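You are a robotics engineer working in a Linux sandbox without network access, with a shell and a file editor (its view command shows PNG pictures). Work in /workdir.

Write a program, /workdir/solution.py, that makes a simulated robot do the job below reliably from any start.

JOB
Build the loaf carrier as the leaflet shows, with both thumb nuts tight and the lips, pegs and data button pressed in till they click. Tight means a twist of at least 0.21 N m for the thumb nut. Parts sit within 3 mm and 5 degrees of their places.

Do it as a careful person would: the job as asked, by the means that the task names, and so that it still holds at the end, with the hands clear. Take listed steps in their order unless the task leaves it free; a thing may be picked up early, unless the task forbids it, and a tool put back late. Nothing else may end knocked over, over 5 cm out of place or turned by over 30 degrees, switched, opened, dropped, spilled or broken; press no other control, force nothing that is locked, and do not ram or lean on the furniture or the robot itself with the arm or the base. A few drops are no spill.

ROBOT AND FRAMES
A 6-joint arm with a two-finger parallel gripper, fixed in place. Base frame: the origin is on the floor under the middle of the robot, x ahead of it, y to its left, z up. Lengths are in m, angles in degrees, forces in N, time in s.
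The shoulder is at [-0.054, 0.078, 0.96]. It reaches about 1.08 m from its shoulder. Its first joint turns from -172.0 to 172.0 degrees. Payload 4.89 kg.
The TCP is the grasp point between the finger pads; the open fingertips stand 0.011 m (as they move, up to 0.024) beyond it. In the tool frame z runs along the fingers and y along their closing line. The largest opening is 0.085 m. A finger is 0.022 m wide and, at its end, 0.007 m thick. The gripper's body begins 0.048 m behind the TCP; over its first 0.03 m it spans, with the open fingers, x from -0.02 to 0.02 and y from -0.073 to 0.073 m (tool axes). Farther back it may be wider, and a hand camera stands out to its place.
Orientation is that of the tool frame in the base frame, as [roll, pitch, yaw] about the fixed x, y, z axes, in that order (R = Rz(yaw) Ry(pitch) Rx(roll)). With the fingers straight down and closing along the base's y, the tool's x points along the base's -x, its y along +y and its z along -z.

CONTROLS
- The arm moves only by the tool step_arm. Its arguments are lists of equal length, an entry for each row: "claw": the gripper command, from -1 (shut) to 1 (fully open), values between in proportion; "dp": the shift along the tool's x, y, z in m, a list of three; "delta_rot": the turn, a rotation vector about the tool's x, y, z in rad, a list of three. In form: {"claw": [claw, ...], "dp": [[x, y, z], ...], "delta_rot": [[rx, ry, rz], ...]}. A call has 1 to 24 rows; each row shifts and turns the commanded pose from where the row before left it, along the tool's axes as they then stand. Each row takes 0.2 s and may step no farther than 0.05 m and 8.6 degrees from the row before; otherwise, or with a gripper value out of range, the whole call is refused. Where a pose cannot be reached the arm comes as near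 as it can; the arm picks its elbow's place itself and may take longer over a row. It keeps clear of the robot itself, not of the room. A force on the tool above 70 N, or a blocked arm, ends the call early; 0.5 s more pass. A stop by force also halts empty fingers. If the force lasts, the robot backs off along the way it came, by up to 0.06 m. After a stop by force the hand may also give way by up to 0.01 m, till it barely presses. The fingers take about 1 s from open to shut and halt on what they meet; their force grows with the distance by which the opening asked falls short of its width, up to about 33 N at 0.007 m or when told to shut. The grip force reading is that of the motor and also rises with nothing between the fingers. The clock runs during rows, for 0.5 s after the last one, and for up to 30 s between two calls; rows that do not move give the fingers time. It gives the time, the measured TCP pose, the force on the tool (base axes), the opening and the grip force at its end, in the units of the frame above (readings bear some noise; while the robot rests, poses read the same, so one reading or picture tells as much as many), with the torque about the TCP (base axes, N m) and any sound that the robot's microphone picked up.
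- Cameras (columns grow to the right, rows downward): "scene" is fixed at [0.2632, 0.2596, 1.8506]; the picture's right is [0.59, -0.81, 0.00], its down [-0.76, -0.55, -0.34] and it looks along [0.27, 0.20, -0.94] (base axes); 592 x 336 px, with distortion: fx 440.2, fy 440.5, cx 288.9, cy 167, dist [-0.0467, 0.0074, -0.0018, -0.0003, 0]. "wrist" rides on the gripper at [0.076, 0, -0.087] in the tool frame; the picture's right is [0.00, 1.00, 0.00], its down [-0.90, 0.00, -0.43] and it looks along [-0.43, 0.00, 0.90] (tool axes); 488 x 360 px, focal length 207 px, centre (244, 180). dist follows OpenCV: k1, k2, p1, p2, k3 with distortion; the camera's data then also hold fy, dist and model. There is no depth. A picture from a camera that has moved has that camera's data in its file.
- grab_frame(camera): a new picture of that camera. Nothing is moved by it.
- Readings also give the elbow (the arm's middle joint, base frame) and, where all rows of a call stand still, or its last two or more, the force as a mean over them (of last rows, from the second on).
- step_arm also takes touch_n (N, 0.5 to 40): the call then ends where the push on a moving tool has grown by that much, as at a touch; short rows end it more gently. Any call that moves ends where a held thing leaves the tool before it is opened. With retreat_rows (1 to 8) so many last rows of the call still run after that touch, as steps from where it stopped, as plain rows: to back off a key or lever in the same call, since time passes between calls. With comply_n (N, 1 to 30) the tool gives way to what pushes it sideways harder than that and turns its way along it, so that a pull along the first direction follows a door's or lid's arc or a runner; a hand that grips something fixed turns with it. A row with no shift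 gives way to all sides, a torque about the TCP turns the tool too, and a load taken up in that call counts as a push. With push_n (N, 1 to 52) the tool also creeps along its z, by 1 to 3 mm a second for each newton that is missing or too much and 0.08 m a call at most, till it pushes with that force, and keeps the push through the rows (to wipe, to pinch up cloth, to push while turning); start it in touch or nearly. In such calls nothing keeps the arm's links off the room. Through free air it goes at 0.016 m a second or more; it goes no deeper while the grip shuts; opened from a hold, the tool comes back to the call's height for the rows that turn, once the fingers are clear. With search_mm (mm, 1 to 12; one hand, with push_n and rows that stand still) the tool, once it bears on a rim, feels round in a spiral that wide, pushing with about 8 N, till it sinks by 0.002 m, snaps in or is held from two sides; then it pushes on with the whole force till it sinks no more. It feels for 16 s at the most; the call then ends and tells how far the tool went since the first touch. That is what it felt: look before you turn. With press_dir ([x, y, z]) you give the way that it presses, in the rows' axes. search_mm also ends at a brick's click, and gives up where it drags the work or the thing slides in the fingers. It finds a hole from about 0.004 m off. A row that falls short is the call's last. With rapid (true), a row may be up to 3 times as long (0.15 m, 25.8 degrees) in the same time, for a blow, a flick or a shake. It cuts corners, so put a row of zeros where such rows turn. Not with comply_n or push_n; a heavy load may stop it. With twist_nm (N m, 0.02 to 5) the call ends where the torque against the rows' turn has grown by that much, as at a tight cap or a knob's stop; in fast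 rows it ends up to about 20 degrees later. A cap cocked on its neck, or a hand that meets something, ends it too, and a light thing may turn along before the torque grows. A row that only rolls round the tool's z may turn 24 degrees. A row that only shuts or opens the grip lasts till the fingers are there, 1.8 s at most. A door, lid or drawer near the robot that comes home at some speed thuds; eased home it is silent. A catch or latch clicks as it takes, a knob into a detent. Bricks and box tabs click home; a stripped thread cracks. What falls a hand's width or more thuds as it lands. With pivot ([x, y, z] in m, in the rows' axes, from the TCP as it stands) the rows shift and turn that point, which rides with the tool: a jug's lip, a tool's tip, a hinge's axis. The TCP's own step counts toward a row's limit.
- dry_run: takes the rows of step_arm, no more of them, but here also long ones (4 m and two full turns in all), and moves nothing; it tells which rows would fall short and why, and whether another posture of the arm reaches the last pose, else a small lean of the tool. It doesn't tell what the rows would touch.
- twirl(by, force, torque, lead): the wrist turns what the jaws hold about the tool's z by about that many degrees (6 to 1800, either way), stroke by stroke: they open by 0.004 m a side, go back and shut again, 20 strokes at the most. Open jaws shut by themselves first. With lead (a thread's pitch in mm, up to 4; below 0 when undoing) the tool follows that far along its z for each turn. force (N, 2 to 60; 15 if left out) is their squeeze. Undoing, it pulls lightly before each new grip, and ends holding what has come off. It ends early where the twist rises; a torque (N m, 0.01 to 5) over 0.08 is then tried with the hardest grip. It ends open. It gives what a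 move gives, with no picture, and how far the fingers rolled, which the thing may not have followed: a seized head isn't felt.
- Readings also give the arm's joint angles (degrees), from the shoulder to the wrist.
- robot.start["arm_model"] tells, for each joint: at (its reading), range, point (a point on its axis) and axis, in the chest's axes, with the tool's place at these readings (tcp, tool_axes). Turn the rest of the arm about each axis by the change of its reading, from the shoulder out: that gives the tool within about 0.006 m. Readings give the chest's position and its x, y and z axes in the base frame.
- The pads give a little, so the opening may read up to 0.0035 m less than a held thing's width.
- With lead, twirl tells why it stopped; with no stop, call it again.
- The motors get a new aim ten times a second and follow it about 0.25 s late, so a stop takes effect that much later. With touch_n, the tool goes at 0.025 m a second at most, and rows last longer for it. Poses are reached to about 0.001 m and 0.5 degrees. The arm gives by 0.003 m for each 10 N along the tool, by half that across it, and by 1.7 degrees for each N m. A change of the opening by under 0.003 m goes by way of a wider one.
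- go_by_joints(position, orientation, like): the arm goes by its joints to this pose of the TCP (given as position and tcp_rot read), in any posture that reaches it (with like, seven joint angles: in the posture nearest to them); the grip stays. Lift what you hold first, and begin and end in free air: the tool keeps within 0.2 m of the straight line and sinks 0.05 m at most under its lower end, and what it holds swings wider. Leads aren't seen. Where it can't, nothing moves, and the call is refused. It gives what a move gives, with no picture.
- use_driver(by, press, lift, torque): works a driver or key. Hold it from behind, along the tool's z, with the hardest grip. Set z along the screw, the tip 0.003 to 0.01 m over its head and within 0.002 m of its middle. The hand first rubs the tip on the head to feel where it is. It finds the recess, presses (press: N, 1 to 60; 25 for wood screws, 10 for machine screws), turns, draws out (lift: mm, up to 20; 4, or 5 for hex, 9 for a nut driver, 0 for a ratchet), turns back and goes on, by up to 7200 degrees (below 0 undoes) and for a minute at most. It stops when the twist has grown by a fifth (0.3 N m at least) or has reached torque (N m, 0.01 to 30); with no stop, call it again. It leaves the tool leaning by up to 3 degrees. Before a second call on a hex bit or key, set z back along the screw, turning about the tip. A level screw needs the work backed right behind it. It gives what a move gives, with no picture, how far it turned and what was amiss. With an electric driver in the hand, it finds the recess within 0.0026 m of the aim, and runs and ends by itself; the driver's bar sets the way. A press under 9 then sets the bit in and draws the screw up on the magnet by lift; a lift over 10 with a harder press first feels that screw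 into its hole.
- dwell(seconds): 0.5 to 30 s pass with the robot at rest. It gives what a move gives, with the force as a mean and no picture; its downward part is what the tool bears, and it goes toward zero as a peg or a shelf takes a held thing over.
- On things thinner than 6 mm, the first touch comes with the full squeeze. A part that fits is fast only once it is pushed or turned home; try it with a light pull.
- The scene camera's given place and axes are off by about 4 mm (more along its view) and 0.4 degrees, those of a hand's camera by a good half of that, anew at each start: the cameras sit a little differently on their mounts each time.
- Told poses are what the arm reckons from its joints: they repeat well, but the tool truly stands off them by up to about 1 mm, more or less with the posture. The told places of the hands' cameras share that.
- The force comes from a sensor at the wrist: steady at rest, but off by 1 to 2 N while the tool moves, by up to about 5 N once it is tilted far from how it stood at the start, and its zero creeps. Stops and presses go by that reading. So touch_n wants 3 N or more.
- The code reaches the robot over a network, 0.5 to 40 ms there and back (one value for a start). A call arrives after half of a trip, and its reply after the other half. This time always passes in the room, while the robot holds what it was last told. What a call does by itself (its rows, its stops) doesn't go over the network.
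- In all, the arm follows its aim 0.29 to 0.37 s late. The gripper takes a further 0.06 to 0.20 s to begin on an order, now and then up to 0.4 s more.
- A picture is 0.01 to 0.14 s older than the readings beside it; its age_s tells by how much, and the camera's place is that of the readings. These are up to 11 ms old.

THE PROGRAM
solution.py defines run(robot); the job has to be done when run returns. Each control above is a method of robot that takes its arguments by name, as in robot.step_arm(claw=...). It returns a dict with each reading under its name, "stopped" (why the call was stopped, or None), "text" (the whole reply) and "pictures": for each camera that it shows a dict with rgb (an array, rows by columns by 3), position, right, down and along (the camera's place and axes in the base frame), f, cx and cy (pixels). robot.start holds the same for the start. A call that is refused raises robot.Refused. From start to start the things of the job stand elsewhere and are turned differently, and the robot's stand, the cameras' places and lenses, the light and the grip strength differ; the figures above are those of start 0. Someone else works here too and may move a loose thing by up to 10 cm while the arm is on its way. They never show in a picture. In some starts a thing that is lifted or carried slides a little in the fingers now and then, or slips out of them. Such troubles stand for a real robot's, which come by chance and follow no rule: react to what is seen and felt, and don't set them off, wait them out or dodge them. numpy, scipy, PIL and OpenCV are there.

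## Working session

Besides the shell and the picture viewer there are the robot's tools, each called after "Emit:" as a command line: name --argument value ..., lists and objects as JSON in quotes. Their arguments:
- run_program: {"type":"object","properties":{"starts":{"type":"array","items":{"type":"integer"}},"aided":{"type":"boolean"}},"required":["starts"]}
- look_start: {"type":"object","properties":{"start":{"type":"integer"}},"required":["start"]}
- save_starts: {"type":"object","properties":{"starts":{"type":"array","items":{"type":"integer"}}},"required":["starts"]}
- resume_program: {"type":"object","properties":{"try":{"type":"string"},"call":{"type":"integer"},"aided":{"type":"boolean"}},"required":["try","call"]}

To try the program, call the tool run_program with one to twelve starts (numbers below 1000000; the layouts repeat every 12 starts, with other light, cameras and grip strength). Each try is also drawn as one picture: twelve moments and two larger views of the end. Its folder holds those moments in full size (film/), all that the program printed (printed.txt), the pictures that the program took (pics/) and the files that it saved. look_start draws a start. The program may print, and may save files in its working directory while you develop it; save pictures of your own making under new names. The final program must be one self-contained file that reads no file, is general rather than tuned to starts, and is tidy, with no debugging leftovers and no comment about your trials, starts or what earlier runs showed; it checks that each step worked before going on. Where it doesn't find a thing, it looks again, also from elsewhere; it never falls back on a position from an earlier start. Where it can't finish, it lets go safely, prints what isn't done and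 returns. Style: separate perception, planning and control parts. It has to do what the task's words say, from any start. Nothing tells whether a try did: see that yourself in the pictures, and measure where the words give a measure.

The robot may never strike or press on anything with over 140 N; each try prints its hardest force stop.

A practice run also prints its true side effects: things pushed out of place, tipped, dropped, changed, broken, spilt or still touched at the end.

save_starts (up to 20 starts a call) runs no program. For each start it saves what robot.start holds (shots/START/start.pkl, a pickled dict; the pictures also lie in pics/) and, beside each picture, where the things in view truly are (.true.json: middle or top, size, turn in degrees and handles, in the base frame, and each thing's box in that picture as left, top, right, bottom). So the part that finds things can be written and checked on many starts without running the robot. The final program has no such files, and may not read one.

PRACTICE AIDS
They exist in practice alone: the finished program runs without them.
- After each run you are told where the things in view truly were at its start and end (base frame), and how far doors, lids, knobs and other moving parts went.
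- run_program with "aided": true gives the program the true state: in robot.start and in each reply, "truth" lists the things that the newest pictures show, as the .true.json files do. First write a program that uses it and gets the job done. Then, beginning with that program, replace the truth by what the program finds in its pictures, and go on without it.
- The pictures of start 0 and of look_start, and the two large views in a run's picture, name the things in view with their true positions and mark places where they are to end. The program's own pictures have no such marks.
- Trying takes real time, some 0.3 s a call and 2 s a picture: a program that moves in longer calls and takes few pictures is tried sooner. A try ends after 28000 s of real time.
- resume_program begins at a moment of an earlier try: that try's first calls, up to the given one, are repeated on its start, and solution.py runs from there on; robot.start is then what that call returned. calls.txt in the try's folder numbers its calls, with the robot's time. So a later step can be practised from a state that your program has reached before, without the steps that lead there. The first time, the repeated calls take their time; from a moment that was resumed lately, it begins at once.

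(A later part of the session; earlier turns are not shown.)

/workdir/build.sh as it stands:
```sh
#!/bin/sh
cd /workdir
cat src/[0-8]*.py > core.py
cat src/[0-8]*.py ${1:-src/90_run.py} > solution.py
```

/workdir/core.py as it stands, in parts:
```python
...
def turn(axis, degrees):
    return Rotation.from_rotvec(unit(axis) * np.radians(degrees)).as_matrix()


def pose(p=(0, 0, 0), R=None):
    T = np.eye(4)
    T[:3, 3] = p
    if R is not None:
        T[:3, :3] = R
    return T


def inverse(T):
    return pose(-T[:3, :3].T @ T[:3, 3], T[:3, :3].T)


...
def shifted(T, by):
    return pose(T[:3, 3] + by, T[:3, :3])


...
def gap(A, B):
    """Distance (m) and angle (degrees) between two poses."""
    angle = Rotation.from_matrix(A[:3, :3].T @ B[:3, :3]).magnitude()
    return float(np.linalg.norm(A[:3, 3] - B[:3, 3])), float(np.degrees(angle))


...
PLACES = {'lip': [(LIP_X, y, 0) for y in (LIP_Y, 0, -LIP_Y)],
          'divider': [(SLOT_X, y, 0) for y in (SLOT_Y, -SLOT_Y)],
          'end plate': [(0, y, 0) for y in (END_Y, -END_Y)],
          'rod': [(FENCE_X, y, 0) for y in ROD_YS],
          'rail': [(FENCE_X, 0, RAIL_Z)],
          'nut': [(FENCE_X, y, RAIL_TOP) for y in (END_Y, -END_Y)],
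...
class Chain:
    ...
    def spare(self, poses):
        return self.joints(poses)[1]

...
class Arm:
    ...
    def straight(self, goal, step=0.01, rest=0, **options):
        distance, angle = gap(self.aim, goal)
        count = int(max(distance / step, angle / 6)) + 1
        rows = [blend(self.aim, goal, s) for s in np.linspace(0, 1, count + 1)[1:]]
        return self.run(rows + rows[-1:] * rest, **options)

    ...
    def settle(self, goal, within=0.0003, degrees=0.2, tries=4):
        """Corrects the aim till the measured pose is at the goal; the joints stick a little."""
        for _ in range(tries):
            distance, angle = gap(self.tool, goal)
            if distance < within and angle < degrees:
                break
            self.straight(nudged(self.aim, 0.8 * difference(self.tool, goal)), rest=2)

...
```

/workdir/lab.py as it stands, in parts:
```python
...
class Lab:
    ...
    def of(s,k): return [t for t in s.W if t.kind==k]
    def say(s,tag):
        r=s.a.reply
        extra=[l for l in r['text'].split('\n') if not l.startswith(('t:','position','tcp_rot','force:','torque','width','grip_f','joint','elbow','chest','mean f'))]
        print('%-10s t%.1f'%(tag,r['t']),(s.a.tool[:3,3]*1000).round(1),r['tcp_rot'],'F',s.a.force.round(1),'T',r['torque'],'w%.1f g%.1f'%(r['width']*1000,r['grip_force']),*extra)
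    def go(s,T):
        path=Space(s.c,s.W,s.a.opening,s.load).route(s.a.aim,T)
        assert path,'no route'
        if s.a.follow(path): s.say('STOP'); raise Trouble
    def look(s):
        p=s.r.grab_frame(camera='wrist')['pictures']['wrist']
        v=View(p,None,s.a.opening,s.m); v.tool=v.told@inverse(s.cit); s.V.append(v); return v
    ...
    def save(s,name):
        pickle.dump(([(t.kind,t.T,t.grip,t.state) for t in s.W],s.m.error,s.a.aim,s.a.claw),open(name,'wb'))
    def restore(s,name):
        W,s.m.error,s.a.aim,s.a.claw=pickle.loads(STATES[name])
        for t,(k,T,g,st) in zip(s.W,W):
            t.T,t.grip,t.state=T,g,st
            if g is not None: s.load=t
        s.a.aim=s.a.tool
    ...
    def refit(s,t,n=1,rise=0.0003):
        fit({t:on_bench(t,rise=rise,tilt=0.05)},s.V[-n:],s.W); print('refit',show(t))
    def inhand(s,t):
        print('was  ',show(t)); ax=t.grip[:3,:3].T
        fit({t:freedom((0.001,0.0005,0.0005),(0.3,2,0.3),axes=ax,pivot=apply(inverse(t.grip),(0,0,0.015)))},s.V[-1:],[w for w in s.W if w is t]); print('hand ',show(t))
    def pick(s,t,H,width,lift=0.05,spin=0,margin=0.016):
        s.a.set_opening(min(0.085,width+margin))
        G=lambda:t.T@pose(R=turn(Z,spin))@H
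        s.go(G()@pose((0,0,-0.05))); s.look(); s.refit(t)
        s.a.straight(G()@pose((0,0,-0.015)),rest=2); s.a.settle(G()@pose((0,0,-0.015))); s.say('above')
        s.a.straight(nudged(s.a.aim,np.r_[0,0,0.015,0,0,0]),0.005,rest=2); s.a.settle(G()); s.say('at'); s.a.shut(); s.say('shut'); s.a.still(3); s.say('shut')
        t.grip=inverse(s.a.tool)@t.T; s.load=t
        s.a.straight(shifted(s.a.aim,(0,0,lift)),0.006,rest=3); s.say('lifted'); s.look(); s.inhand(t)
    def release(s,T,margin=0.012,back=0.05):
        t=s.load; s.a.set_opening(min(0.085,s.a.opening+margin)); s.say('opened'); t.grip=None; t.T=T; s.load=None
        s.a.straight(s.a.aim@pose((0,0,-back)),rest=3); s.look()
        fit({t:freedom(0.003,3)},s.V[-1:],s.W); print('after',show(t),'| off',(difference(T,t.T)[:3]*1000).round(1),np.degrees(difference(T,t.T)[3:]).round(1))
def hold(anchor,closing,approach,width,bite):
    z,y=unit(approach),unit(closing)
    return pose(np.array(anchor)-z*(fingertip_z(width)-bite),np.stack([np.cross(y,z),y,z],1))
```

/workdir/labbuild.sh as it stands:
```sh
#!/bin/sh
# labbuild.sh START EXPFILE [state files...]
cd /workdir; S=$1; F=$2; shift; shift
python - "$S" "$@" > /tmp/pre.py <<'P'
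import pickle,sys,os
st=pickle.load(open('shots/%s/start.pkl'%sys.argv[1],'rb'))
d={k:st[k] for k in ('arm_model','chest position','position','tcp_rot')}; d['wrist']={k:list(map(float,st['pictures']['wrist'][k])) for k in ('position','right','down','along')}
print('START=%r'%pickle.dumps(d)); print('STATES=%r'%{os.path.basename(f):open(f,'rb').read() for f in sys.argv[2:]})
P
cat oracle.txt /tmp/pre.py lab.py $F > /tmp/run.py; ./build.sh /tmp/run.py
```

Emit:
run_program --starts '[7]'

```text
start 7: the program ran to its end; ended at 236 s after 153 calls; force stops 0; side effects: none; picture: runs/007_start7/film.png
truly, at the start (base frame, m): carrier floor middle [0.65, 0.375, 0.819], turned -90.0 degrees; end plate middle [0.66, 0.76, 0.802], turned -90.0 degrees; divider middle [0.49, 0.76, 0.787], turned -90.0 degrees; end plate middle [0.66, 0.68, 0.802], turned -90.0 degrees; divider middle [0.49, 0.68, 0.787], turned -90.0 degrees; fence rod middle [0.615, 0.088, 0.814], turned -90.0 degrees; fence rod middle [0.615, 0.03, 0.814], turned -90.0 degrees; fence rod middle [0.615, -0.028, 0.814], turned -90.0 degrees; fence rod middle [0.675, 0.088, 0.814], turned -90.0 degrees; fence rod middle [0.675, 0.03, 0.814], turned -90.0 degrees; fence rod middle [0.675, -0.028, 0.814], turned -90.0 degrees; top rail middle [0.455, 0.375, 0.756], turned -90.0 degrees; lip strip middle [0.532, 0.447, 0.748], turned 74.0 degrees; lip strip middle [0.406, 0.475, 0.748], turned 85.0 degrees; lip strip middle [0.529, -0.128, 0.748], turned 176.0 degrees; thumb nut middle [0.716, 0.06, 0.749], turned 133.0 degrees
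truly, at the end (base frame, m): carrier floor middle [0.65, 0.375, 0.819], turned -90.0 degrees; end plate middle [0.66, 0.76, 0.802], turned -90.0 degrees; divider middle [0.49, 0.76, 0.787], turned -90.0 degrees; end plate middle [0.66, 0.68, 0.802], turned -90.0 degrees; divider middle [0.49, 0.68, 0.787], turned -90.0 degrees; fence rod middle [0.615, -0.028, 0.814], turned -90.0 degrees; fence rod middle [0.675, 0.088, 0.814], turned -90.0 degrees; fence rod middle [0.675, 0.03, 0.814], turned -90.0 degrees; fence rod middle [0.675, -0.028, 0.814], turned -90.0 degrees; top rail middle [0.455, 0.375, 0.756], turned -90.0 degrees; lip strip middle [0.593, 0.375, 0.765], turned 90.0 degrees; lip strip middle [0.593, 0.503, 0.765], turned 90.0 degrees; lip strip middle [0.593, 0.247, 0.765], turned -90.0 degrees; thumb nut middle [0.716, 0.06, 0.749], turned 133.0 degrees; lifting peg middle [0.506, 0.204, 0.758], turned -58.0 degrees; thumb nut middle [0.657, 0.135, 0.749], turned 146.0 degrees
79.7, -0.3, 175.5] F [ 0.6 -0.3 -0.3] T [0.02, 0.12, 0.01] w14.0 g32.9
shut       t192.1 [ 528.2 -127.5  765.5] [-179.7, -0.3, 175.5] F [ 0.6 -0.3 -0.3] T [0.03, 0.09, -0.01] w14.0 g32.8
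lifted     t195.2 [ 527.8 -128.1  816.2] [-179.7, -0.3, 175.5] F [ 0.4 -0.3 -0.6] T [0.04, 0.09, -0.04] w14.0 g32.6
was   lip [-0.3 -0.7 26.8] [179.71   0.25  89.96] sup 0.91 n 119
hand  lip [-0.   0.1 27.1] [179.64   0.22  90.07] sup 0.81 n 88
was   lip [-0.   0.1 27.1] [179.64   0.22  90.07] sup 0.81 n 88
hand  lip [-0.1  0.2 27.2] [179.93   0.23  90.  ] sup 0.73 n 88
refit floor [648.9 374.5 756.2] [-0.01  0.11 -0.12] sup 0.93 n 164
over       t209.1 [592.6 246.6 798.7] [-179.8, 0.2, -90.2] F [ 0.3 -0.1 -0.8] T [0.0, 0.06, -0.02] w14.0 g32.3
seat z 0.7835545783561199 err [-0.     -0.0008 -0.0001  0.0015 -0.0049  0.0014]
down 13.0  t210.7 [592.5 246.6 796.6] [-179.8, 0.2, -90.2] F [ 0.2 -0.1 -0.8] T [0.02, 0.06, -0.02] w14.0 g32.8
down 11.4  t212.2 [592.5 246.7 795. ] [-179.8, 0.2, -90.2] F [ 0.4 -0.3 -0.2] T [0.03, 0.07, -0.01] w14.0 g32.7
down 9.1   t213.6 [592.5 246.6 792.7] [-179.8, 0.2, -90.2] F [ 0.2 -0.4 -0.1] T [0.03, 0.05, 0.0] w14.0 g32.8
down 7.7   t215.1 [592.8 246.6 791.3] [-179.8, 0.2, -90.2] F [ 0.2 -1.   0.3] T [-0.02, 0.02, 0.01] w14.0 g32.7
down 5.3   t216.6 [592.5 246.4 788.9] [-179.8, 0.2, -90.2] F [ 0.3 -0.8  0.1] T [0.09, 0.07, 0.01] w14.0 g32.5
down 3.2   t218.1 [592.6 246.4 786.8] [-179.8, 0.2, -90.2] F [ 0.3 -0.6 -0.2] T [0.08, 0.06, 0.0] w14.0 g32.9
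down 1.3   t219.6 [592.6 246.3 784.9] [-179.8, 0.2, -90.2] F [ 0.3 -0.4 -0.1] T [0.05, 0.07, 0.01] w14.0 g33.2
down -0.7  t221.1 [592.3 246.2 782.9] [-179.8, 0.0, -90.2] F [ 0.6 -0.1  1.7] T [-0.17, 0.09, 0.01] w14.0 g32.7 heard: snap
down -0.7  t222.6 [592.3 246.2 782.9] [-179.9, -0.1, -90.2] F [-0.7 -0.1  4.3] T [-0.12, 0.1, -0.02] w14.0 g33.1
push15 -0.7 t224.9 [592.3 246.2 782.9] [-179.8, -0.1, -90.2] F [-2.8 -1.  13.4] T [0.01, 0.23, 0.01] w14.0 g32.6
push25 -0.7 t227.2 [592.3 246.2 782.9] [-179.8, -0.1, -90.2] F [-5.4 -1.8 23.5] T [-0.01, 0.28, 0.01] w14.0 g32.5
push35 -0.7 t229.5 [592.4 246.2 782.9] [-179.8, -0.1, -90.2] F [-8.  -2.5 33.6] T [0.01, 0.38, 0.0] w14.0 g33.1
relief     t231.0 [592.3 246.2 782.9] [-179.8, -0.1, -90.2] F [-4.9 -2.  21.2] T [0.06, 0.25, 0.01] w14.0 g32.7
opened     t233.2 [592.3 246.1 782.9] [-179.9, -0.1, -90.2] F [ 0.4 -0.6 -0. ] T [0.07, 0.08, 0.01] w26.0 g0.0
after lip [591.1 246.  757.6] [  1.4   -1.36 180.  ] sup 0.88 n 120 | off [0.6 0.7 1.3] [ 1.4 -1.2  0.1]
```

```bash
cd /workdir && cut -c1-190 runs/007_start7/printed.txt | head -90
```

```text
mount [-1.41 -1.99  2.16] [-0.23   0.078 -0.012]
floor [649.  374.7 756. ] [-0.01  0.13 -0.04] sup 0.91 n 3835
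rail [454.  374.8 751.5] [-0.02  0.53  0.02] sup 0.97 n 1355
divider [489.7 679.3 755.5] [ 0.   -0.   -0.65] sup 0.93 n 234
divider [489.9 759.  755.3] [ 0.   -0.   -0.61] sup 0.94 n 107
end plate [658.8 679.4 743.4] [0.15 0.18 0.22] sup 0.94 n 431
end plate [659.1 759.7 742.6] [0.09 0.18 0.28] sup 0.93 n 200
rod [614.   88.  755.7] [ 0.   -0.    5.55] sup 0.90 n 286
rod [614.   30.2 756. ] [ 0.   -0.   15.68] sup 0.98 n 108
rod [613.9 -27.6 755.8] [-0.    0.   10.84] sup 0.98 n 112
rod [674.   87.9 755.3] [ 0.   -0.   -1.33] sup 0.91 n 232
rod [673.8  30.2 755.4] [ 0.   -0.   -7.03] sup 0.97 n 125
rod [673.5 -27.7 755.7] [-0.    0.   13.78] sup 0.99 n 98
plate rack [587. 718. 756.] [0. 0. 0.] sup 0.00 n 0
rod rack [567.  25. 756.] [0. 0. 0.] sup 0.00 n 0
rest [455. 375. 752.] [0. 0. 0.] sup 0.00 n 0
lip [531.1 446.9 739.4] [ -0.06   0.04 -16.5 ] sup 0.92 n 963
lip [403.6 475.2 738.2] [ 0.03  0.1  -4.96] sup 0.93 n 488
lip [ 527.5 -128.7  738.7] [1.000e-02 5.000e-02 8.569e+01] sup 0.97 n 152
nut [714.4  59.9 738.9] [ 0.   0.  13.3] sup 0.86 n 283
nut [655.7 134.8 739.1] [ -0.    -0.   -21.41] sup 0.87 n 431
peg [505.4 203.4 745.9] [-0.   -0.   -6.16] sup 0.86 n 322
peg [ 711.4 -126.5  747. ] [  0.    -0.   -14.27] sup 0.82 n 46
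button [769.2 342.  746. ] [ 0.   -0.    0.75] sup 0.96 n 335
leaflet [785. 405. 740.] [0. 0. 0.] sup 0.00 n 0
refit lip [405.1 474.8 738.3] [ 0.03  0.1  -4.96] sup 0.99 n 119
above      t57.5 [404.5 475.5 781.2] [179.9, 0.0, -95.0] F [ 0.   0.4 -0.6] T [-0.03, 0.02, -0.01] w30.0 g0.1
at         t64.5 [405.8 474.6 765.5] [179.9, 0.0, -95.0] F [ 0.2 -0.1 -0. ] T [0.02, 0.02, 0.0] w30.0 g0.0
shut       t66.0 [405.8 474.3 766.4] [179.7, 0.4, -95.0] F [ 0.3  0.  -0.2] T [0.0, 0.03, 0.0] w14.0 g33.4
shut       t67.3 [405.8 474.3 766.4] [179.7, 0.4, -95.0] F [ 0.2 -0.  -0.2] T [0.0, 0.03, 0.0] w14.0 g33.0
lifted     t70.4 [406.  474.6 816.4] [179.7, 0.4, -95.0] F [ 0.6  0.  -0.5] T [-0.01, 0.12, 0.0] w14.0 g33.2
was   lip [-0.3  0.6 28.1] [179.63   0.2  -90.04] sup 0.99 n 119
hand  lip [ 0.5  0.2 28.2] [179.97   0.18 -89.88] sup 0.82 n 87
was   lip [ 0.5  0.2 28.2] [179.97   0.18 -89.88] sup 0.82 n 87
hand  lip [ 0.5  0.1 28.2] [-179.89    0.18  -89.87] sup 0.81 n 88
refit floor [648.9 374.5 756.1] [-0.01  0.12 -0.14] sup 0.97 n 155
over       t81.8 [592.9 503.9 799.5] [179.4, -0.1, -89.9] F [ 0.5 -0.3 -0.5] T [0.02, 0.08, 0.0] w14.0 g33.2
seat z 0.7844337319474538 err [-0.0008 -0.0004 -0.0001 -0.0051 -0.0004 -0.0019]
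down 12.8  t83.3 [592.7 503.8 797.2] [179.4, -0.2, -89.9] F [ 0.6 -0.4 -0.7] T [0.03, 0.08, -0.01] w14.0 g32.6
down 11.3  t84.8 [592.7 503.9 795.7] [179.4, -0.2, -89.9] F [ 0.5 -0.  -0.5] T [0.01, 0.06, 0.0] w14.0 g32.8
down 9.0   t86.3 [592.9 503.9 793.4] [179.4, -0.2, -89.9] F [ 0.5 -0.  -0.2] T [-0.04, 0.06, 0.0] w14.0 g32.4
down 8.2   t87.8 [593.  503.1 792.6] [179.4, -0.1, -89.9] F [ 0.6 -1.4  1.9] T [-0.02, 0.09, 0.0] w14.0 g32.1
down 5.7   t89.3 [592.8 503.1 790.1] [179.4, -0.2, -89.9] F [ 0.6 -0.8 -0.5] T [-0.02, 0.06, 0.0] w14.0 g32.2
down 3.4   t90.8 [593.  502.9 787.8] [179.4, -0.2, -89.9] F [ 0.4 -0.5 -0.4] T [-0.02, 0.04, 0.01] w14.0 g33.2
down 1.6   t92.3 [593.1 503.2 786. ] [179.5, -0.3, -89.9] F [ 0.8 -3.   0.8] T [-0.06, 0.1, 0.01] w14.0 g32.4
down 0.2   t93.8 [592.9 502.9 784.6] [179.5, -0.1, -89.9] F [ 0.2 -1.   1.3] T [0.02, -0.07, 0.01] w14.0 g32.7
down -0.9  t95.2 [593.1 502.4 783.5] [179.6, 0.1, -89.9] F [ 0.9 -5.   4.8] T [0.16, 0.02, -0.02] w14.0 g32.8 heard: snap
push15 -0.9 t97.6 [593.1 502.4 783.5] [179.6, 0.0, -89.9] F [-2.  -5.6 13.7] T [0.0, 0.15, 0.01] w14.0 g32.7
push25 -0.9 t99.9 [593.1 502.5 783.5] [179.7, 0.0, -89.9] F [-3.5 -6.8 23.3] T [-0.07, 0.13, 0.0] w14.0 g33.0
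push35 -0.9 t102.2 [593.1 502.5 783.5] [179.8, -0.1, -89.9] F [-4.4 -7.6 33.4] T [-0.11, 0.15, -0.02] w14.0 g32.8
relief     t103.7 [593.  502.5 783.5] [179.9, -0.1, -89.9] F [-1.9 -5.4 23.7] T [-0.08, 0.05, 0.0] w14.0 g32.9
opened     t105.8 [593.  502.5 783.5] [179.9, 0.0, -89.9] F [ 0.6 -0.2 -0.4] T [0.03, 0.07, -0.01] w26.0 g0.1
after lip [591.6 500.9 759. ] [-2.52  1.11  0.06] sup 0.84 n 119 | off [-0.6 -1.7  2.7] [-2.5  1.   0.2]
refit lip [531.1 446.9 739.3] [ -0.06   0.04 -16.5 ] sup 0.92 n 119
above      t118.9 [532.  446.9 782.2] [179.8, -0.2, -106.7] F [ 0.2 -0.3 -0.5] T [0.03, 0.01, -0.01] w30.0 g0.0
at         t125.9 [531.4 446.9 766.4] [179.8, -0.2, -106.7] F [ 0.1 -0.1 -0.1] T [0.06, 0.0, -0.03] w30.0 g0.0
shut       t127.4 [531.3 446.9 766.3] [-179.7, 0.1, -106.7] F [ 0.1  0.1 -0.2] T [-0.03, 0.01, 0.0] w14.0 g32.8
shut       t128.7 [531.3 446.8 766.3] [-179.7, 0.1, -106.7] F [ 0.1  0.1 -0.2] T [-0.01, 0.01, 0.0] w14.0 g33.0
lifted     t131.8 [531.2 446.7 816.6] [-179.7, 0.1, -106.7] F [ 0.2 -0.2 -1.2] T [0.03, 0.09, -0.04] w14.0 g32.7
was   lip [ 0.   0.4 27. ] [179.84  -0.34 -90.2 ] sup 0.92 n 119
hand  lip [ 0.5  0.2 27.5] [179.72  -0.35 -90.11] sup 0.83 n 88
was   lip [ 0.5  0.2 27.5] [179.72  -0.35 -90.11] sup 0.83 n 88
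hand  lip [ 0.4  0.3 27.6] [179.7   -0.34 -90.16] sup 0.79 n 89
refit floor [649.1 374.4 756.1] [-0.    0.12 -0.12] sup 0.98 n 141
over       t142.6 [591.6 375.4 798.4] [-179.8, 0.3, -89.9] F [ 0.1 -0.4 -0.3] T [0.04, -0.03, -0.02] w14.0 g32.9
seat z 0.7838716878328187 err [-0.0007  0.0007  0.0005 -0.0005 -0.0001 -0.0066]
down 13.3  t144.1 [591.5 375.3 797.2] [-179.8, 0.3, -89.9] F [ 0.2  0.1 -0.1] T [-0.01, 0.05, -0.01] w14.0 g32.3
down 11.3  t145.6 [591.6 375.5 795.2] [-179.8, 0.3, -89.9] F [ 0.4 -0.2 -0.1] T [0.04, 0.06, 0.01] w14.0 g32.2
down 9.3   t147.1 [591.6 375.4 793.2] [-179.8, 0.3, -89.9] F [ 0.3 -0.4 -0.1] T [0.06, 0.0, -0.01] w14.0 g32.8
down 8.5   t148.6 [592.1 374.9 792.4] [-179.7, 0.3, -90.0] F [ 0.5 -1.9  3. ] T [0.04, 0.01, -0.03] w14.0 g32.4
down 5.1   t150.0 [592.5 374.6 789. ] [-179.8, 0.2, -90.0] F [ 1.2 -1.5  0.1] T [0.0, 0.04, -0.03] w14.0 g32.2
down 3.7   t151.5 [592.5 374.8 787.6] [-179.8, 0.1, -90.0] F [ 1.  -3.6  1.3] T [-0.07, 0.02, -0.03] w14.0 g32.6
down 1.5   t153.0 [592.7 374.9 785.4] [-179.8, 0.1, -90.0] F [ 1.1 -3.7  1.1] T [-0.06, -0.01, -0.02] w14.0 g33.1
down 0.4   t154.5 [592.8 374.6 784.3] [-179.8, 0.1, -90.0] F [ 1.1 -3.7  2.1] T [-0.06, 0.03, -0.02] w14.0 g33.1
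down -0.6  t156.0 [592.7 374.2 783.3] [-179.9, 0.2, -90.0] F [ 1.4 -5.1  4.9] T [-0.04, 0.1, 0.0] w14.0 g33.0 heard: snap
push15 -0.6 t158.3 [592.7 374.3 783.3] [-179.9, 0.2, -90.0] F [-1.4 -5.4 13.5] T [0.01, 0.21, -0.02] w14.0 g32.9
push25 -0.6 t160.6 [592.7 374.3 783.3] [-179.9, 0.2, -90.0] F [-3.8 -6.6 23.7] T [-0.08, 0.3, -0.02] w14.0 g32.9
push35 -0.6 t162.9 [592.6 374.3 783.3] [-179.8, 0.2, -90.0] F [-6.3 -7.9 33.4] T [-0.06, 0.33, -0.02] w14.0 g33.1
relief     t164.4 [592.6 374.3 783.3] [-179.8, 0.2, -90.0] F [-1.  -5.4 21.4] T [-0.05, 0.26, -0.03] w14.0 g32.9
opened     t166.4 [592.6 374.3 783.3] [-179.8, 0.2, -90.0] F [ 0.6 -0.6  0.2] T [0.08, 0.06, -0.01] w26.0 g0.0
after lip [591.3 373.8 757.8] [-1.62  1.26  0.07] sup 0.87 n 120 | off [-0.8 -0.7  1.6] [-1.6  1.1  0.2]
refit lip [ 528.3 -128.3  738.7] [1.000e-02 5.000e-02 8.554e+01] sup 0.91 n 119
above      t182.5 [ 528.3 -128.4  781. ] [-179.9, 0.2, 175.5] F [ 0.4 -0.  -0.4] T [-0.03, 0.09, -0.02] w30.0 g0.1
at         t189.3 [ 528.1 -127.5  765.4] [-179.9, 0.2, 175.5] F [ 0.6 -0.2 -0.3] T [0.0, 0.14, -0.01] w30.0 g0.0
shut       t190.8 [ 528.2 -127.6  765.5] [-179.7, -0.3, 175.5] F [ 0.6 -0.3 -0.3] T [0.02, 0.12, 0.01] w14.0 g32.9
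shut       t192.1 [ 528.2 -127.5  765.5] [-179.7, -0.3, 175.5] F [ 0.6 -0.3 -0.3] T [0.03, 0.09, -0.01] w14.0 g32.8
lifted     t195.2 [ 527.8 -128.1  816.2] [-179.7, -0.3, 175.5] F [ 0.4 -0.3 -0.6] T [0.04, 0.09, -0.04] w14.0 g32.6
was   lip [-0.3 -0.7 26.8] [179.71   0.25  89.96] sup 0.91 n 119
hand  lip [-0.   0.1 27.1] [179.64   0.22  90.07] sup 0.81 n 88
was   lip [-0.   0.1 27.1] [179.64   0.22  90.07] sup 0.81 n 88
```

```bash
cd /workdir && ls runs/007_start7 && cat >> lab.py <<'E'
def sync(a):
    if gap(a.aim,a.tool)[0]>0.002 or gap(a.aim,a.tool)[1]>0.7: print('resync',gap(a.aim,a.tool)); a.aim=a.tool
def over(s,t,G,h,look=0.025):
    a=s.a; sync(a)
    s.go(shifted(G()@inverse(t.grip),(0,0,h+look))); s.look(); s.inhand(t); s.refit(s.floor,rise=0.001)
    T=shifted(G()@inverse(t.grip),(0,0,h)); a.straight(T,rest=2); a.settle(T,0.0004,0.2,2); s.look(); s.say('over'); print('err',(T[:3,3]-a.tool[:3,3]).round(4),gap(T,a.tool)[1])
    return T[2,3]-h
def descend(s,seat,steps,limit=12,**k):
    a=s.a
    for d in steps:
        a.straight(shifted(a.aim,(0,0,-d)),0.004,rest=3,**k); s.say('dn %.1f'%((a.tool[2,3]-seat)*1000))
        if a.force[2]>limit or a.stop: break
def leaned(lean): return turn(Y,-lean)@-Z
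E
cat > e2.py <<'E'
def run(robot):
    s=Lab(robot,7); a=s.a; s.restore('lips.pkl')
    for t,place,lean in zip(s.of('divider'),PLACES['divider'],(0,10)):
        s.pick(t,hold((0,0,0.06),Y,leaned(lean),0.01,0.012),0.01)
        G=lambda:s.floor.T@pose(place)
        seat=over(s,t,G,0.014)
        descend(s,seat,[0.002]*9); s.look(); s.release(G()); sync(a)
    s.save('div.pkl')
    for t,place,H in zip(s.of('end plate'),PLACES['end plate'],(hold((-0.002,0,0.098),Y,leaned(35),0.016,0.016),hold((-0.05,0,0.058),Y,leaned(50),0.016,0.014))):
        print('spare',s.c.spare(t.T@H))
        s.pick(t,H,0.016,lift=0.025)
        G=lambda:s.floor.T@pose(place)
        seat=over(s,t,G,0.145)
        descend(s,seat,[0.002]*6+[0.012]*9+[0.003]*10); s.look(); s.release(G()); sync(a)
    s.save('ends.pkl')
E
./labbuild.sh 7 e2.py runs/007_start7/lips.pkl
```

```text
cal.pkl
calls.txt
film
film.png
lips.pkl
pics
printed.txt
solution.py
```

Emit:
resume_program --try "007_start7" --call 153

```text
start 7: the program ran to its end; ended at 500 s after 177 calls; force stops 0; side effects: none; picture: runs/008_start7/film.png
truly, at the start (base frame, m): carrier floor middle [0.65, 0.375, 0.819], turned -90.0 degrees; end plate middle [0.66, 0.76, 0.802], turned -90.0 degrees; divider middle [0.49, 0.76, 0.787], turned -90.0 degrees; end plate middle [0.66, 0.68, 0.802], turned -90.0 degrees; divider middle [0.49, 0.68, 0.787], turned -90.0 degrees; fence rod middle [0.615, 0.088, 0.814], turned -90.0 degrees; fence rod middle [0.615, 0.03, 0.814], turned -90.0 degrees; fence rod middle [0.615, -0.028, 0.814], turned -90.0 degrees; fence rod middle [0.675, 0.088, 0.814], turned -90.0 degrees; fence rod middle [0.675, 0.03, 0.814], turned -90.0 degrees; fence rod middle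 [0.675, -0.028, 0.814], turned -90.0 degrees; top rail middle [0.455, 0.375, 0.756], turned -90.0 degrees; lip strip middle [0.532, 0.447, 0.748], turned 74.0 degrees; lip strip middle [0.406, 0.475, 0.748], turned 85.0 degrees; lip strip middle [0.529, -0.128, 0.748], turned 176.0 degrees; thumb nut middle [0.716, 0.06, 0.749], turned 133.0 degrees
truly, at the end (base frame, m): carrier floor middle [0.649, 0.375, 0.819], turned -90.0 degrees; end plate middle [0.648, 0.18, 0.815], turned -90.0 degrees; divider middle [0.645, 0.311, 0.788], turned -90.0 degrees; end plate middle [0.65, 0.571, 0.815], turned -91.0 degrees; divider middle [0.646, 0.439, 0.788], turned -90.0 degrees; fence rod middle [0.615, 0.088, 0.814], turned -90.0 degrees; fence rod middle [0.615, 0.03, 0.814], turned -90.0 degrees; fence rod middle [0.615, -0.028, 0.814], turned -90.0 degrees; fence rod middle [0.675, 0.088, 0.814], turned -90.0 degrees; fence rod middle [0.675, 0.03, 0.814], turned -90.0 degrees; fence rod middle [0.675, -0.028, 0.814], turned -90.0 degrees; top rail middle [0.455, 0.375, 0.756], turned -90.0 degrees; lip strip middle [0.592, 0.375, 0.765], turned 90.0 degrees; lip strip middle [0.593, 0.503, 0.765], turned 90.0 degrees; lip strip middle [0.592, 0.247, 0.765], turned -90.0 degrees; thumb nut middle [0.716, 0.06, 0.749], turned 133.0 degrees
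24, 0.02] w16.0 g33.1
dn 132.5   t462.7 [591.1 178.1 953.9] [179.5, 47.5, 179.8] F [ 4.2 -0.1  0.3] T [0.09, 0.29, 0.1] w16.0 g32.8
dn 123.4   t464.8 [590.1 178.7 944.8] [179.6, 48.4, 179.7] F [ 1.4 -0.8  5.6] T [0.1, -0.17, 0.07] w16.0 g33.0
dn 108.8   t466.9 [590.8 178.  930.2] [179.5, 47.5, 179.8] F [ 4.4 -0.2  0.2] T [0.11, 0.21, 0.13] w16.0 g33.1
dn 97.2    t469.0 [590.6 178.2 918.6] [179.5, 47.6, 179.7] F [ 4.5 -0.2  1. ] T [0.08, 0.26, 0.13] w16.0 g32.8
dn 85.6    t471.1 [590.4 178.3 907. ] [179.5, 47.6, 179.7] F [ 3.8 -0.4  0.5] T [0.1, 0.25, 0.14] w16.0 g32.4
dn 73.2    t473.1 [590.6 179.  894.6] [179.6, 47.6, 179.7] F [ 4.6 -0.8  0.3] T [0.05, 0.21, 0.02] w16.0 g32.7
dn 60.9    t475.2 [590.6 178.8 882.3] [179.5, 47.4, 179.8] F [ 4.5 -0.2 -0.1] T [0.06, 0.36, 0.09] w16.0 g32.2
dn 49.3    t477.3 [590.8 178.9 870.7] [179.5, 47.4, 179.8] F [ 4.4 -0.3  0.4] T [0.11, 0.45, 0.14] w16.0 g32.8
dn 37.9    t479.4 [590.7 179.5 859.3] [179.7, 47.3, 179.7] F [ 5. -1. -0.] T [0.02, 0.41, 0.02] w16.0 g33.0
dn 25.5    t481.5 [590.6 179.2 846.9] [179.6, 47.3, 179.7] F [ 4.5 -0.5 -0.2] T [0.08, 0.4, 0.11] w16.0 g32.4
dn 22.2    t483.0 [590.4 179.4 843.6] [179.7, 47.3, 179.7] F [ 5.8 -1.6  0.2] T [0.08, 0.39, 0.06] w16.0 g32.6
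dn 19.9    t484.5 [590.6 179.1 841.3] [179.6, 47.3, 179.8] F [ 4.8 -0.6 -0.4] T [0.08, 0.4, 0.12] w16.0 g32.9
dn 16.7    t486.0 [590.7 179.1 838.1] [179.6, 47.4, 179.8] F [ 4.7 -1.  -0.1] T [0.11, 0.37, 0.11] w16.0 g32.6
dn 13.2    t487.5 [590.3 179.5 834.6] [179.8, 47.4, 179.9] F [ 5.4 -1.7  0. ] T [0.01, 0.36, 0.08] w16.0 g33.3
dn 10.2    t489.0 [590.4 179.4 831.6] [179.8, 47.3, 179.8] F [ 5.1 -1.2 -0.2] T [0.0, 0.58, 0.08] w16.0 g32.6
dn 8.0     t490.4 [590.1 179.1 829.4] [179.6, 47.3, 179.7] F [ 4.2 -0.2 -0.6] T [0.06, 0.33, 0.05] w16.0 g32.3
dn 4.3     t491.9 [590.3 179.1 825.7] [179.6, 47.3, 179.8] F [ 4.7 -0.6 -0.2] T [0.05, 0.34, 0.09] w16.0 g32.7
dn 1.1     t493.4 [589.9 179.6 822.5] [179.8, 47.3, 179.8] F [ 5.3 -1.6 -0.3] T [-0.07, 0.63, 0.1] w16.0 g32.7
dn -0.2    t494.9 [589.8 179.3 821.2] [179.6, 47.4, 179.8] F [ 4.  -0.8  1.1] T [0.14, 0.19, 0.15] w16.0 g33.2
dn -0.4    t496.4 [589.6 179.5 821. ] [179.7, 47.8, 179.8] F [ 5.  -2.2  8.4] T [0.05, 0.23, 0.1] w16.0 g33.3
opened     t498.0 [589.7 179.6 821.2] [179.8, 47.8, 179.8] F [ 1.  -0.7  1.8] T [0.12, 0.36, 0.12] w28.4 g0.2
after end plate [648.9 179.8 755. ] [0.04 0.14 0.12] sup 0.92 n 135 | off [ 0.1  1.2 -0.8] [0.  0.  0.3]
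resync (0.0026898479870424426, 0.18086938770274327)
```

```bash
cd /workdir && cut -c1-150 runs/008_start7/printed.txt | head -112 | grep -v '^shut' | sed 's/ g3[0-9.]*//'
```

```text
refit divider [489.7 679.7 755.4] [-0.   -0.    0.09] sup 0.98 n 107
above      t248.1 [489.7 679.7 843.2] [-179.9, 0.2, -179.8] F [ 0.7 -0.7 -0.3] T [0.08, 0.09, 0.0] w26.0 g0.0
at         t255.2 [489.6 679.8 828.4] [179.9, -0.3, -179.7] F [ 0.5 -0.8  0. ] T [0.09, 0.1, 0.0] w26.0 g0.0
lifted     t261.1 [489.6 679.6 878.5] [179.9, -0.3, -179.7] F [ 0.5 -0.4 -1.2] T [0.01, 0.1, -0.02] w9.9
was   divider [-0.6 -0.3 73. ] [ 179.9     0.3  -179.79] sup 0.98 n 107
hand  divider [-0.6 -0.5 73.5] [ 179.53    0.44 -179.81] sup 1.00 n 77
was   divider [-0.6 -0.5 73.5] [ 179.53    0.44 -179.81] sup 1.00 n 77
hand  divider [-1.  -0.4 74. ] [ 179.68    0.57 -179.77] sup 1.00 n 77
refit floor [648.9 374.9 756. ] [ 0.    0.11 -0.09] sup 0.91 n 318
over       t269.1 [645.4 438.9 843.7] [179.8, -0.8, -179.7] F [ 0.4 -0.5 -0.7] T [0.06, 0.06, -0.01] w9.9
err [-0.0005 -0.      0.0003] 0.24344637985210818
dn 12.3    t270.6 [645.5 438.9 842.3] [179.8, -0.8, -179.7] F [ 0.6 -0.3 -0.6] T [0.0, 0.12, 0.0] w9.9
dn 9.8     t272.1 [645.4 438.8 839.8] [179.8, -0.8, -179.7] F [ 0.8 -0.3 -0.6] T [0.04, 0.13, 0.0] w9.9
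dn 8.5     t273.6 [645.4 438.8 838.5] [179.8, -0.8, -179.7] F [ 0.8 -0.4 -0.4] T [0.0, 0.07, 0.0] w9.9
dn 6.1     t275.1 [645.4 438.7 836.1] [179.8, -0.8, -179.7] F [ 0.7 -0.3 -0.7] T [0.01, 0.14, -0.01] w9.9
dn 3.7     t276.6 [645.4 438.8 833.7] [179.8, -0.8, -179.7] F [ 0.8 -0.3 -0.5] T [0.02, 0.11, 0.0] w9.9
dn 2.4     t278.1 [645.4 438.8 832.4] [179.8, -0.8, -179.7] F [ 0.7 -0.5 -0.4] T [0.07, 0.12, 0.0] w9.9
dn 0.1     t279.6 [645.5 438.6 830.1] [179.8, -0.8, -179.7] F [ 0.6 -0.5 -0.4] T [0.04, 0.09, -0.01] w9.9
dn -0.4    t281.1 [645.5 438.7 829.6] [179.8, -0.6, -179.7] F [-0.6 -0.7  2.9] T [0.0, 0.03, -0.02] w9.9
dn -0.5    t282.5 [645.4 438.3 829.5] [179.6, -0.5, -179.8] F [-2.2 -1.7  5.8] T [-0.12, -0.03, -0.05] w9.9
opened     t284.3 [645.4 438.4 829.6] [179.6, -0.4, -179.8] F [ 0.3 -0.6  0.1] T [0.06, 0.1, -0.02] w22.0 g0.0
after divider [647.5 439.3 754.1] [ 0.14 -0.92  0.22] sup 0.98 n 110 | off [ 2.5  0.4 -1.9] [ 0.1 -1.   0.3]
refit divider [489.7 759.5 755.1] [-0.01 -0.   -0.11] sup 0.95 n 108
above      t299.3 [484.9 759.9 842.3] [-179.6, 9.9, -179.8] F [ 0.8 -0.6  0.9] T [0.08, 0.13, 0.02] w26.0 g0.1
at         t306.4 [487.7 759.5 827.6] [179.9, 9.8, -179.9] F [ 0.5 -0.6  0.5] T [0.08, 0.11, 0.0] w26.0 g0.1
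lifted     t312.2 [487.5 759.6 878. ] [179.9, 9.7, 179.6] F [ 0.5 -0.6 -0.7] T [0.09, 0.06, 0.0] w9.9
was   divider [10.4 -0.1 71.8] [179.94  -9.8  179.73] sup 0.95 n 108
hand  divider [10.3 -0.  72.3] [179.82  -9.68 179.8 ] sup 0.99 n 77
was   divider [10.3 -0.  72.3] [179.82  -9.68 179.8 ] sup 0.99 n 77
hand  divider [10.   0.1 72.8] [179.92  -9.67 179.85] sup 0.99 n 75
refit floor [648.7 374.9 755.9] [-0.01  0.11 -0.11] sup 0.91 n 391
over       t321.9 [642.  310.5 843.5] [179.8, 9.5, 179.7] F [ 0.8 -0.5 -0.2] T [0.03, 0.15, 0.02] w9.9
err [ 0.0003  0.0002 -0.0002] 0.11638859179330382
dn 11.7    t323.4 [642.2 310.4 841. ] [179.8, 9.5, 179.7] F [ 0.8 -0.5 -0.3] T [0.08, 0.07, 0.03] w9.9
dn 10.2    t324.9 [642.1 310.4 839.5] [179.8, 9.5, 179.7] F [ 0.5 -0.7 -0.1] T [0.12, 0.06, 0.03] w9.9
dn 8.1     t326.4 [642.5 310.3 837.4] [179.8, 9.7, 179.7] F [ 1.8 -0.6  0.5] T [0.08, -0.05, 0.03] w9.9
dn 5.9     t327.9 [642.9 310.5 835.2] [179.8, 9.6, 179.7] F [ 1.2 -0.4 -0. ] T [0.05, 0.05, 0.04] w9.9
dn 3.7     t329.4 [642.7 310.2 833. ] [179.8, 9.6, 179.7] F [ 1.6 -0.2 -0. ] T [0.01, 0.06, 0.02] w9.9
dn 1.8     t330.9 [643.1 310.1 831.1] [179.8, 9.5, 179.7] F [ 0.8 -0.5 -0.3] T [0.11, 0.09, 0.04] w9.9
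dn -0.1    t332.4 [642.9 310.1 829.2] [179.8, 9.6, 179.7] F [ 1.3 -0.2  0.1] T [0.13, 0.04, 0.04] w9.9
dn -0.2    t333.9 [642.8 310.2 829.1] [179.8, 9.7, 179.7] F [-0.2 -0.5  2.9] T [0.1, 0.02, 0.03] w9.9
dn -0.3    t335.4 [642.7 310.2 829. ] [179.9, 9.8, 179.7] F [-1.  -0.4  7.2] T [0.02, 0.02, 0.01] w9.9
opened     t337.1 [642.8 310.2 829. ] [179.9, 9.7, 179.7] F [ 0.7 -0.2  0.5] T [-0.01, 0.09, 0.02] w22.0 g0.0
after divider [646.5 310.4 754.3] [-0.03 -0.48 -0.29] sup 0.94 n 107 | off [ 1.9 -0.5 -1.6] [-0.  -0.6 -0.2]
spare [0.10070595]
refit end plate [658.6 679.7 742.9] [0.14 0.18 0.05] sup 0.94 n 204
above      t351.9 [643.3 679.2 859.7] [179.6, 35.2, 179.8] F [ 0.8 -0.2  1.6] T [0.07, 0.24, 0.07] w32.1 g0.1
at         t358.9 [651.8 679.1 848.2] [179.8, 34.7, 179.9] F [ 0.7 -0.5  1.5] T [0.12, 0.21, 0.08] w32.1 g0.1
lifted     t363.8 [652.1 678.6 873.2] [179.7, 35.0, 179.8] F [ 0.8 -0.4 -1.6] T [0.11, 0.25, 0.09] w16.0
was   end plate [55.3 -0.1 90.1] [179.83 -35.38 179.98] sup 0.94 n 204
hand  end plate [54.  -0.1 92.1] [ 179.84  -34.94 -179.95] sup 0.91 n 173
was   end plate [54.  -0.1 92.1] [ 179.84  -34.94 -179.95] sup 0.91 n 173
hand  end plate [54.  -0.1 92.4] [ 179.84  -34.98 -179.96] sup 0.87 n 173
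refit floor [648.6 374.9 755.7] [-0.01  0.11 -0.08] sup 1.00 n 104
over       t371.6 [ 640.5  570.4 1007.5] [-180.0, 34.7, 179.7] F [ 0.4 -0.7 -1.1] T [0.09, 0.21, 0.1] w16.0
err [-0.0002  0.0003 -0.0002] 0.3310421512586327
dn 143.2   t373.1 [ 639.9  570.2 1005.5] [-180.0, 34.7, 179.7] F [ 0.4 -0.6 -1.2] T [0.08, 0.26, 0.08] w16.0
dn 141.2   t374.6 [ 640.2  570.3 1003.5] [-180.0, 34.7, 179.7] F [ 0.2 -0.5 -1. ] T [0.1, 0.26, 0.09] w16.0
dn 139.9   t376.1 [ 640.5  570.5 1002.2] [-180.0, 34.8, 179.7] F [ 0.3 -0.2 -0.4] T [0.07, 0.26, 0.08] w16.0
dn 139.5   t377.6 [ 640.   570.6 1001.8] [180.0, 35.1, 179.7] F [-0.5 -0.4  3.3] T [0.05, 0.04, 0.08] w16.0
dn 139.3   t379.1 [ 639.7  570.1 1001.6] [179.8, 35.3, 179.4] F [-1.2 -1.2  7.4] T [-0.08, -0.05, 0.01] w16.0
dn 139.1   t380.6 [ 639.4  570.1 1001.4] [179.7, 35.5, 179.4] F [-2.5 -1.9 10.3] T [-0.04, -0.08, 0.03] w16.0
dn 120.9   t382.7 [640.2 570.3 983.2] [179.6, 34.8, 179.5] F [ 1.2 -0.4 -1.4] T [0.07, 0.19, 0.06] w16.0
dn 109.6   t384.8 [640.9 570.5 971.9] [179.6, 34.7, 179.4] F [ 0.6 -0.2 -0.9] T [0.07, 0.25, 0.1] w16.0
dn 96.9    t386.8 [640.6 570.3 959.2] [179.6, 34.7, 179.4] F [ 0.8 -0.6 -0.8] T [0.1, 0.28, 0.13] w16.0
dn 85.2    t388.9 [640.7 570.2 947.5] [179.6, 34.8, 179.4] F [ 0.8 -0.2 -1.1] T [0.05, 0.18, 0.06] w16.0
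dn 73.1    t391.0 [641.4 570.4 935.4] [179.6, 34.7, 179.4] F [ 0.8 -0.5 -1. ] T [0.08, 0.32, 0.09] w16.0
dn 60.6    t393.1 [641.6 571.1 922.9] [179.6, 34.7, 179.4] F [ 0.5 -0.2 -0.8] T [0.03, 0.35, 0.05] w16.0
dn 48.6    t395.2 [641.3 571.  910.9] [179.6, 34.7, 179.4] F [ 0.6 -0.3 -1.2] T [0.09, 0.31, 0.08] w16.0
dn 36.4    t397.3 [641.8 571.2 898.7] [179.6, 34.7, 179.5] F [ 0.1 -0.5 -0.9] T [0.03, 0.28, 0.06] w16.0
dn 24.8    t399.4 [641.7 571.1 887.1] [179.6, 34.7, 179.5] F [ 0.  -0.3 -0.9] T [0.03, 0.26, 0.03] w16.0
dn 21.5    t400.9 [641.9 571.  883.8] [179.5, 34.8, 179.4] F [ 0.  -0.4 -0.9] T [0.07, 0.38, 0.07] w16.0
dn 18.9    t402.4 [641.6 571.  881.2] [179.4, 34.9, 179.4] F [-0.1 -0.4 -0.8] T [0.05, 0.35, 0.04] w16.0
dn 15.8    t403.9 [641.8 570.8 878.1] [179.4, 34.9, 179.3] F [-0.2 -0.1 -1. ] T [0.06, 0.27, 0.05] w16.0
dn 12.7    t405.3 [641.8 570.7 875. ] [179.6, 35.0, 179.5] F [ 0. -1. -1.] T [0.0, 0.28, 0.1] w16.0
dn 9.8     t406.8 [641.7 570.6 872.1] [179.5, 34.9, 179.4] F [ 0.4 -0.9 -0.9] T [0.04, 0.33, 0.12] w16.0
dn 6.5     t408.3 [641.8 570.7 868.8] [179.6, 34.9, 179.5] F [ 0.3 -1.2 -0.9] T [-0.01, 0.28, 0.1] w16.0
dn 3.9     t409.8 [642.  570.7 866.2] [179.5, 34.9, 179.4] F [ 0.2 -0.9 -0.9] T [0.01, 0.3, 0.1] w16.0
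dn 0.3     t411.3 [641.9 570.6 862.6] [179.5, 34.9, 179.4] F [ 0.2 -0.9 -0.9] T [0.08, 0.28, 0.11] w16.0
dn -1.1    t412.8 [642.2 571.  861.2] [179.6, 34.8, 179.5] F [ 1.5 -1.2  3.4] T [-0.09, 0.41, 0.08] w16.0
dn -1.1    t414.3 [642.2 570.9 861.2] [179.6, 34.8, 179.5] F [ 1.2 -1.   9.2] T [-0.14, 0.48, 0.08] w16.0
opened     t416.2 [642.1 570.8 861.3] [179.5, 34.9, 179.5] F [ 0.7 -0.1  1.4] T [0.05, 0.22, 0.06] w28.4 g0.0
after end plate [650.4 571.1 755.3] [-0.05 -0.17 -0.33] sup 0.84 n 206 | off [ 1.5  0.3 -0.3] [-0.  -0.3 -0.3]
resync (0.0028163408574663, 0.2511088400042496)
spare [0.07096009]
refit end plate [659.8 759.9 742.4] [0.08 0.17 0.5 ] sup 0.94 n 110
above      t430.4 [589.9 759.6 816.6] [-179.8, 49.8, -179.3] F [ 0.6 -0.5  2.4] T [0.08, 0.36, 0.1] w32.3 g0.0
at         t437.3 [601.8 759.4 807.4] [179.6, 49.6, -179.8] F [ 1.  -0.   2.3] T [0.02, 0.36, 0.0] w32.3 g0.1
lifted     t442.4 [602.4 759.3 831.8] [179.7, 49.3, -179.7] F [ 0.8 -0.4 -1.1] T [0.09, 0.49, 0.09] w16.0
was   end plate [11.8 -0.2 86.3] [ 179.85  -49.77 -179.95] sup 0.94 n 110
hand  end plate [ 8.7 -0.1 87.2] [ 179.73  -47.35 -179.82] sup 0.98 n 63
was   end plate [ 8.7 -0.1 87.2] [ 179.73  -47.35 -179.82] sup 0.98 n 63
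hand  end plate [ 8.7 -0.2 87.3] [ 179.6   -47.36 -179.77] sup 0.87 n 63
refit floor [649.3 374.6 755.8] [-0.01  0.11 -0.17] sup 0.97 n 183
over       t453.5 [590.4 179.2 966.5] [179.7, 47.4, 180.0] F [ 0.5 -0.4 -0.5] T [0.06, 0.49, 0.08] w16.0
err [ 0.0002 -0.0006 -0.0001] 0.2785889368635822
dn 143.3   t455.1 [590.8 178.1 964.7] [179.7, 47.5, -180.0] F [ 0.7 -0.1 -0.2] T [0.05, 0.47, 0.04] w16.0
dn 142.5   t456.7 [590.2 178.9 963.9] [179.4, 48.0, 179.6] F [ 0.9 -0.2  3.3] T [0.04, -0.04, 0.02] w16.0
dn 141.4   t458.2 [589.7 179.1 962.8] [179.6, 48.4, 179.7] F [-0.6 -0.2  6.3] T [0.05, -0.15, 0.02] w16.0
dn 140.1   t459.7 [589.  179.  961.5] [179.6, 48.4, 179.7] F [-1.7 -0.9  7.1] T [0.06, -0.15, 0.04] w16.0
dn 133.6   t461.2 [591.2 178.4 955. ] [179.7, 47.4, 179.7] F [ 4.9 -0.5 -0.3] T [0.05, 0.24, 0.02] w16.0
dn 132.5   t462.7 [591.1 178.1 953.9] [179.5, 47.5, 179.8] F [ 4.2 -0.1  0.3] T [0.09, 0.29, 0.1] w16.0
dn 123.4   t464.8 [590.1 178.7 944.8] [179.6, 48.4, 179.7] F [ 1.4 -0.8  5.6] T [0.1, -0.17, 0.07] w16.0
dn 108.8   t466.9 [590.8 178.  930.2] [179.5, 47.5, 179.8] F [ 4.4 -0.2  0.2] T [0.11, 0.21, 0.13] w16.0
```

View /workdir/runs/008_start7/film.png

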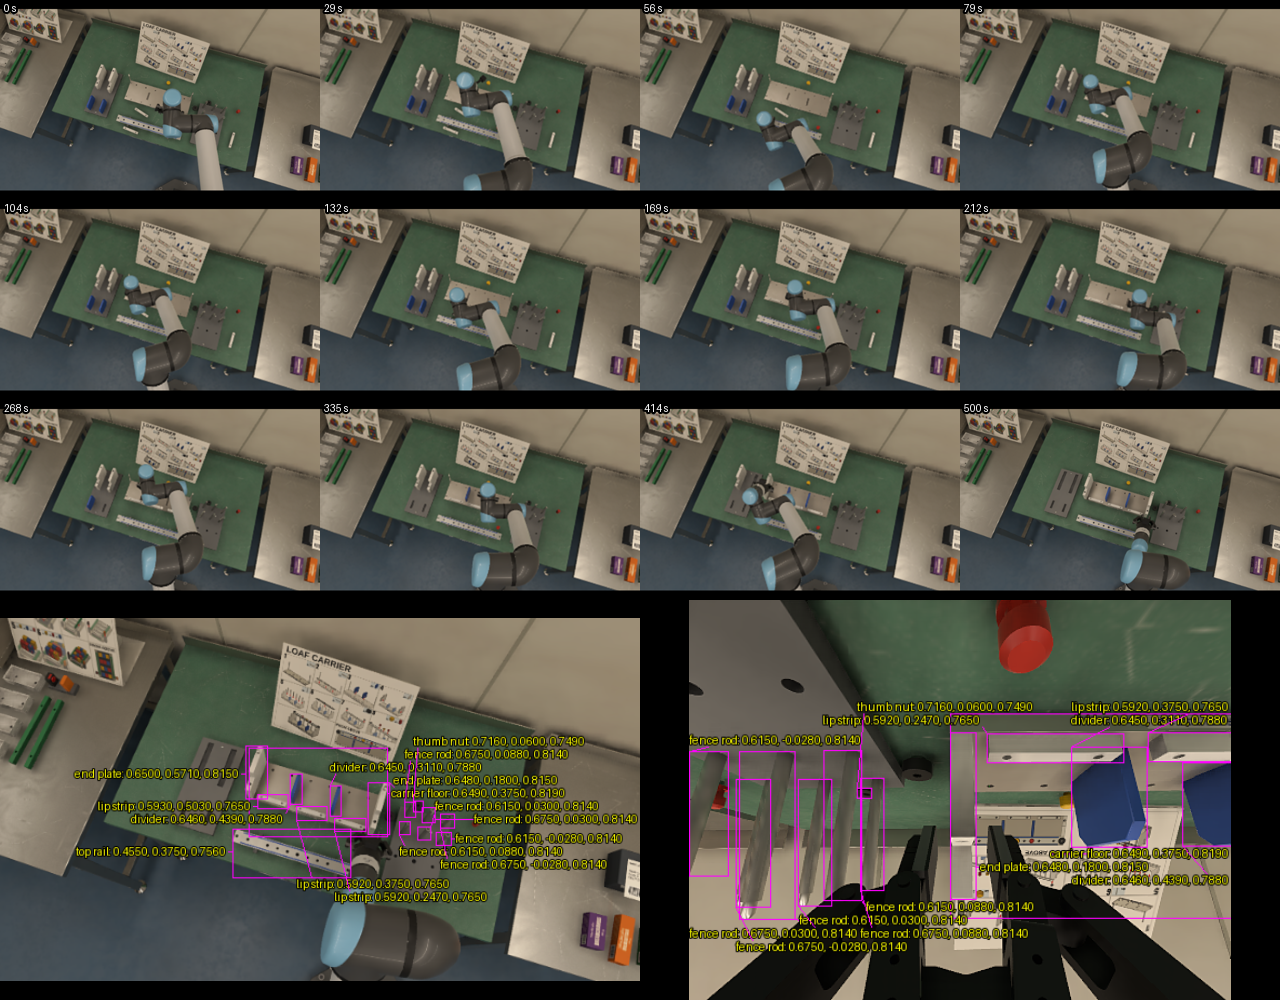

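```bash
cd /workdir && ls -l --time-style=full-iso runs/008_start7/{solution.py,printed.txt,ends.pkl} e2.py; tail -1 runs/008_start7/calls.txt; cat > e3.py <<'E'
def run(robot):
    s=Lab(robot,7); a=s.a; s.restore('ends.pkl')
    for t,place in zip(s.of('rod'),PLACES['rod']):
        t.T=pose(t.p)
        s.pick(t,hold((0,0,0.1),Y,-Z,0.012,0.014),0.012,lift=0.03)
        G=lambda:s.floor.T@pose(place)
        seat=over(s,t,G,0.013,0.02)
        descend(s,seat,[0.004,0.004,0.004,0.003]); s.release(G()); sync(a)
    s.save('rods.pkl')
    t=s.of('rail')[0]
    s.pick(t,hold((0,0,0.004),X,-Z,0.04,0.008),0.04,spin=180)
    G=lambda:s.floor.T@pose(PLACES['rail'][0],turn(Z,0))
    seat=over(s,t,G,0.028,0.02)
    descend(s,seat,[0.002]*16); s.look(); s.release(G()); sync(a)
    s.save('rail.pkl')
E
./labbuild.sh 7 e3.py runs/008_start7/ends.pkl
```

```text
-rw-r--r-- 1 agent agent   785 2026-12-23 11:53:52.912739184 +0000 e2.py
-rw-r--r-- 1 agent agent  4611 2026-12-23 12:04:59.920665702 +0000 runs/008_start7/ends.pkl
-rw-r--r-- 1 agent agent 13083 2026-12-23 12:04:59.916767317 +0000 runs/008_start7/printed.txt
-rw-r--r-- 1 agent agent 69075 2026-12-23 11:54:58.008115421 +0000 runs/008_start7/solution.py
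330 500.3 s grab_frame
```

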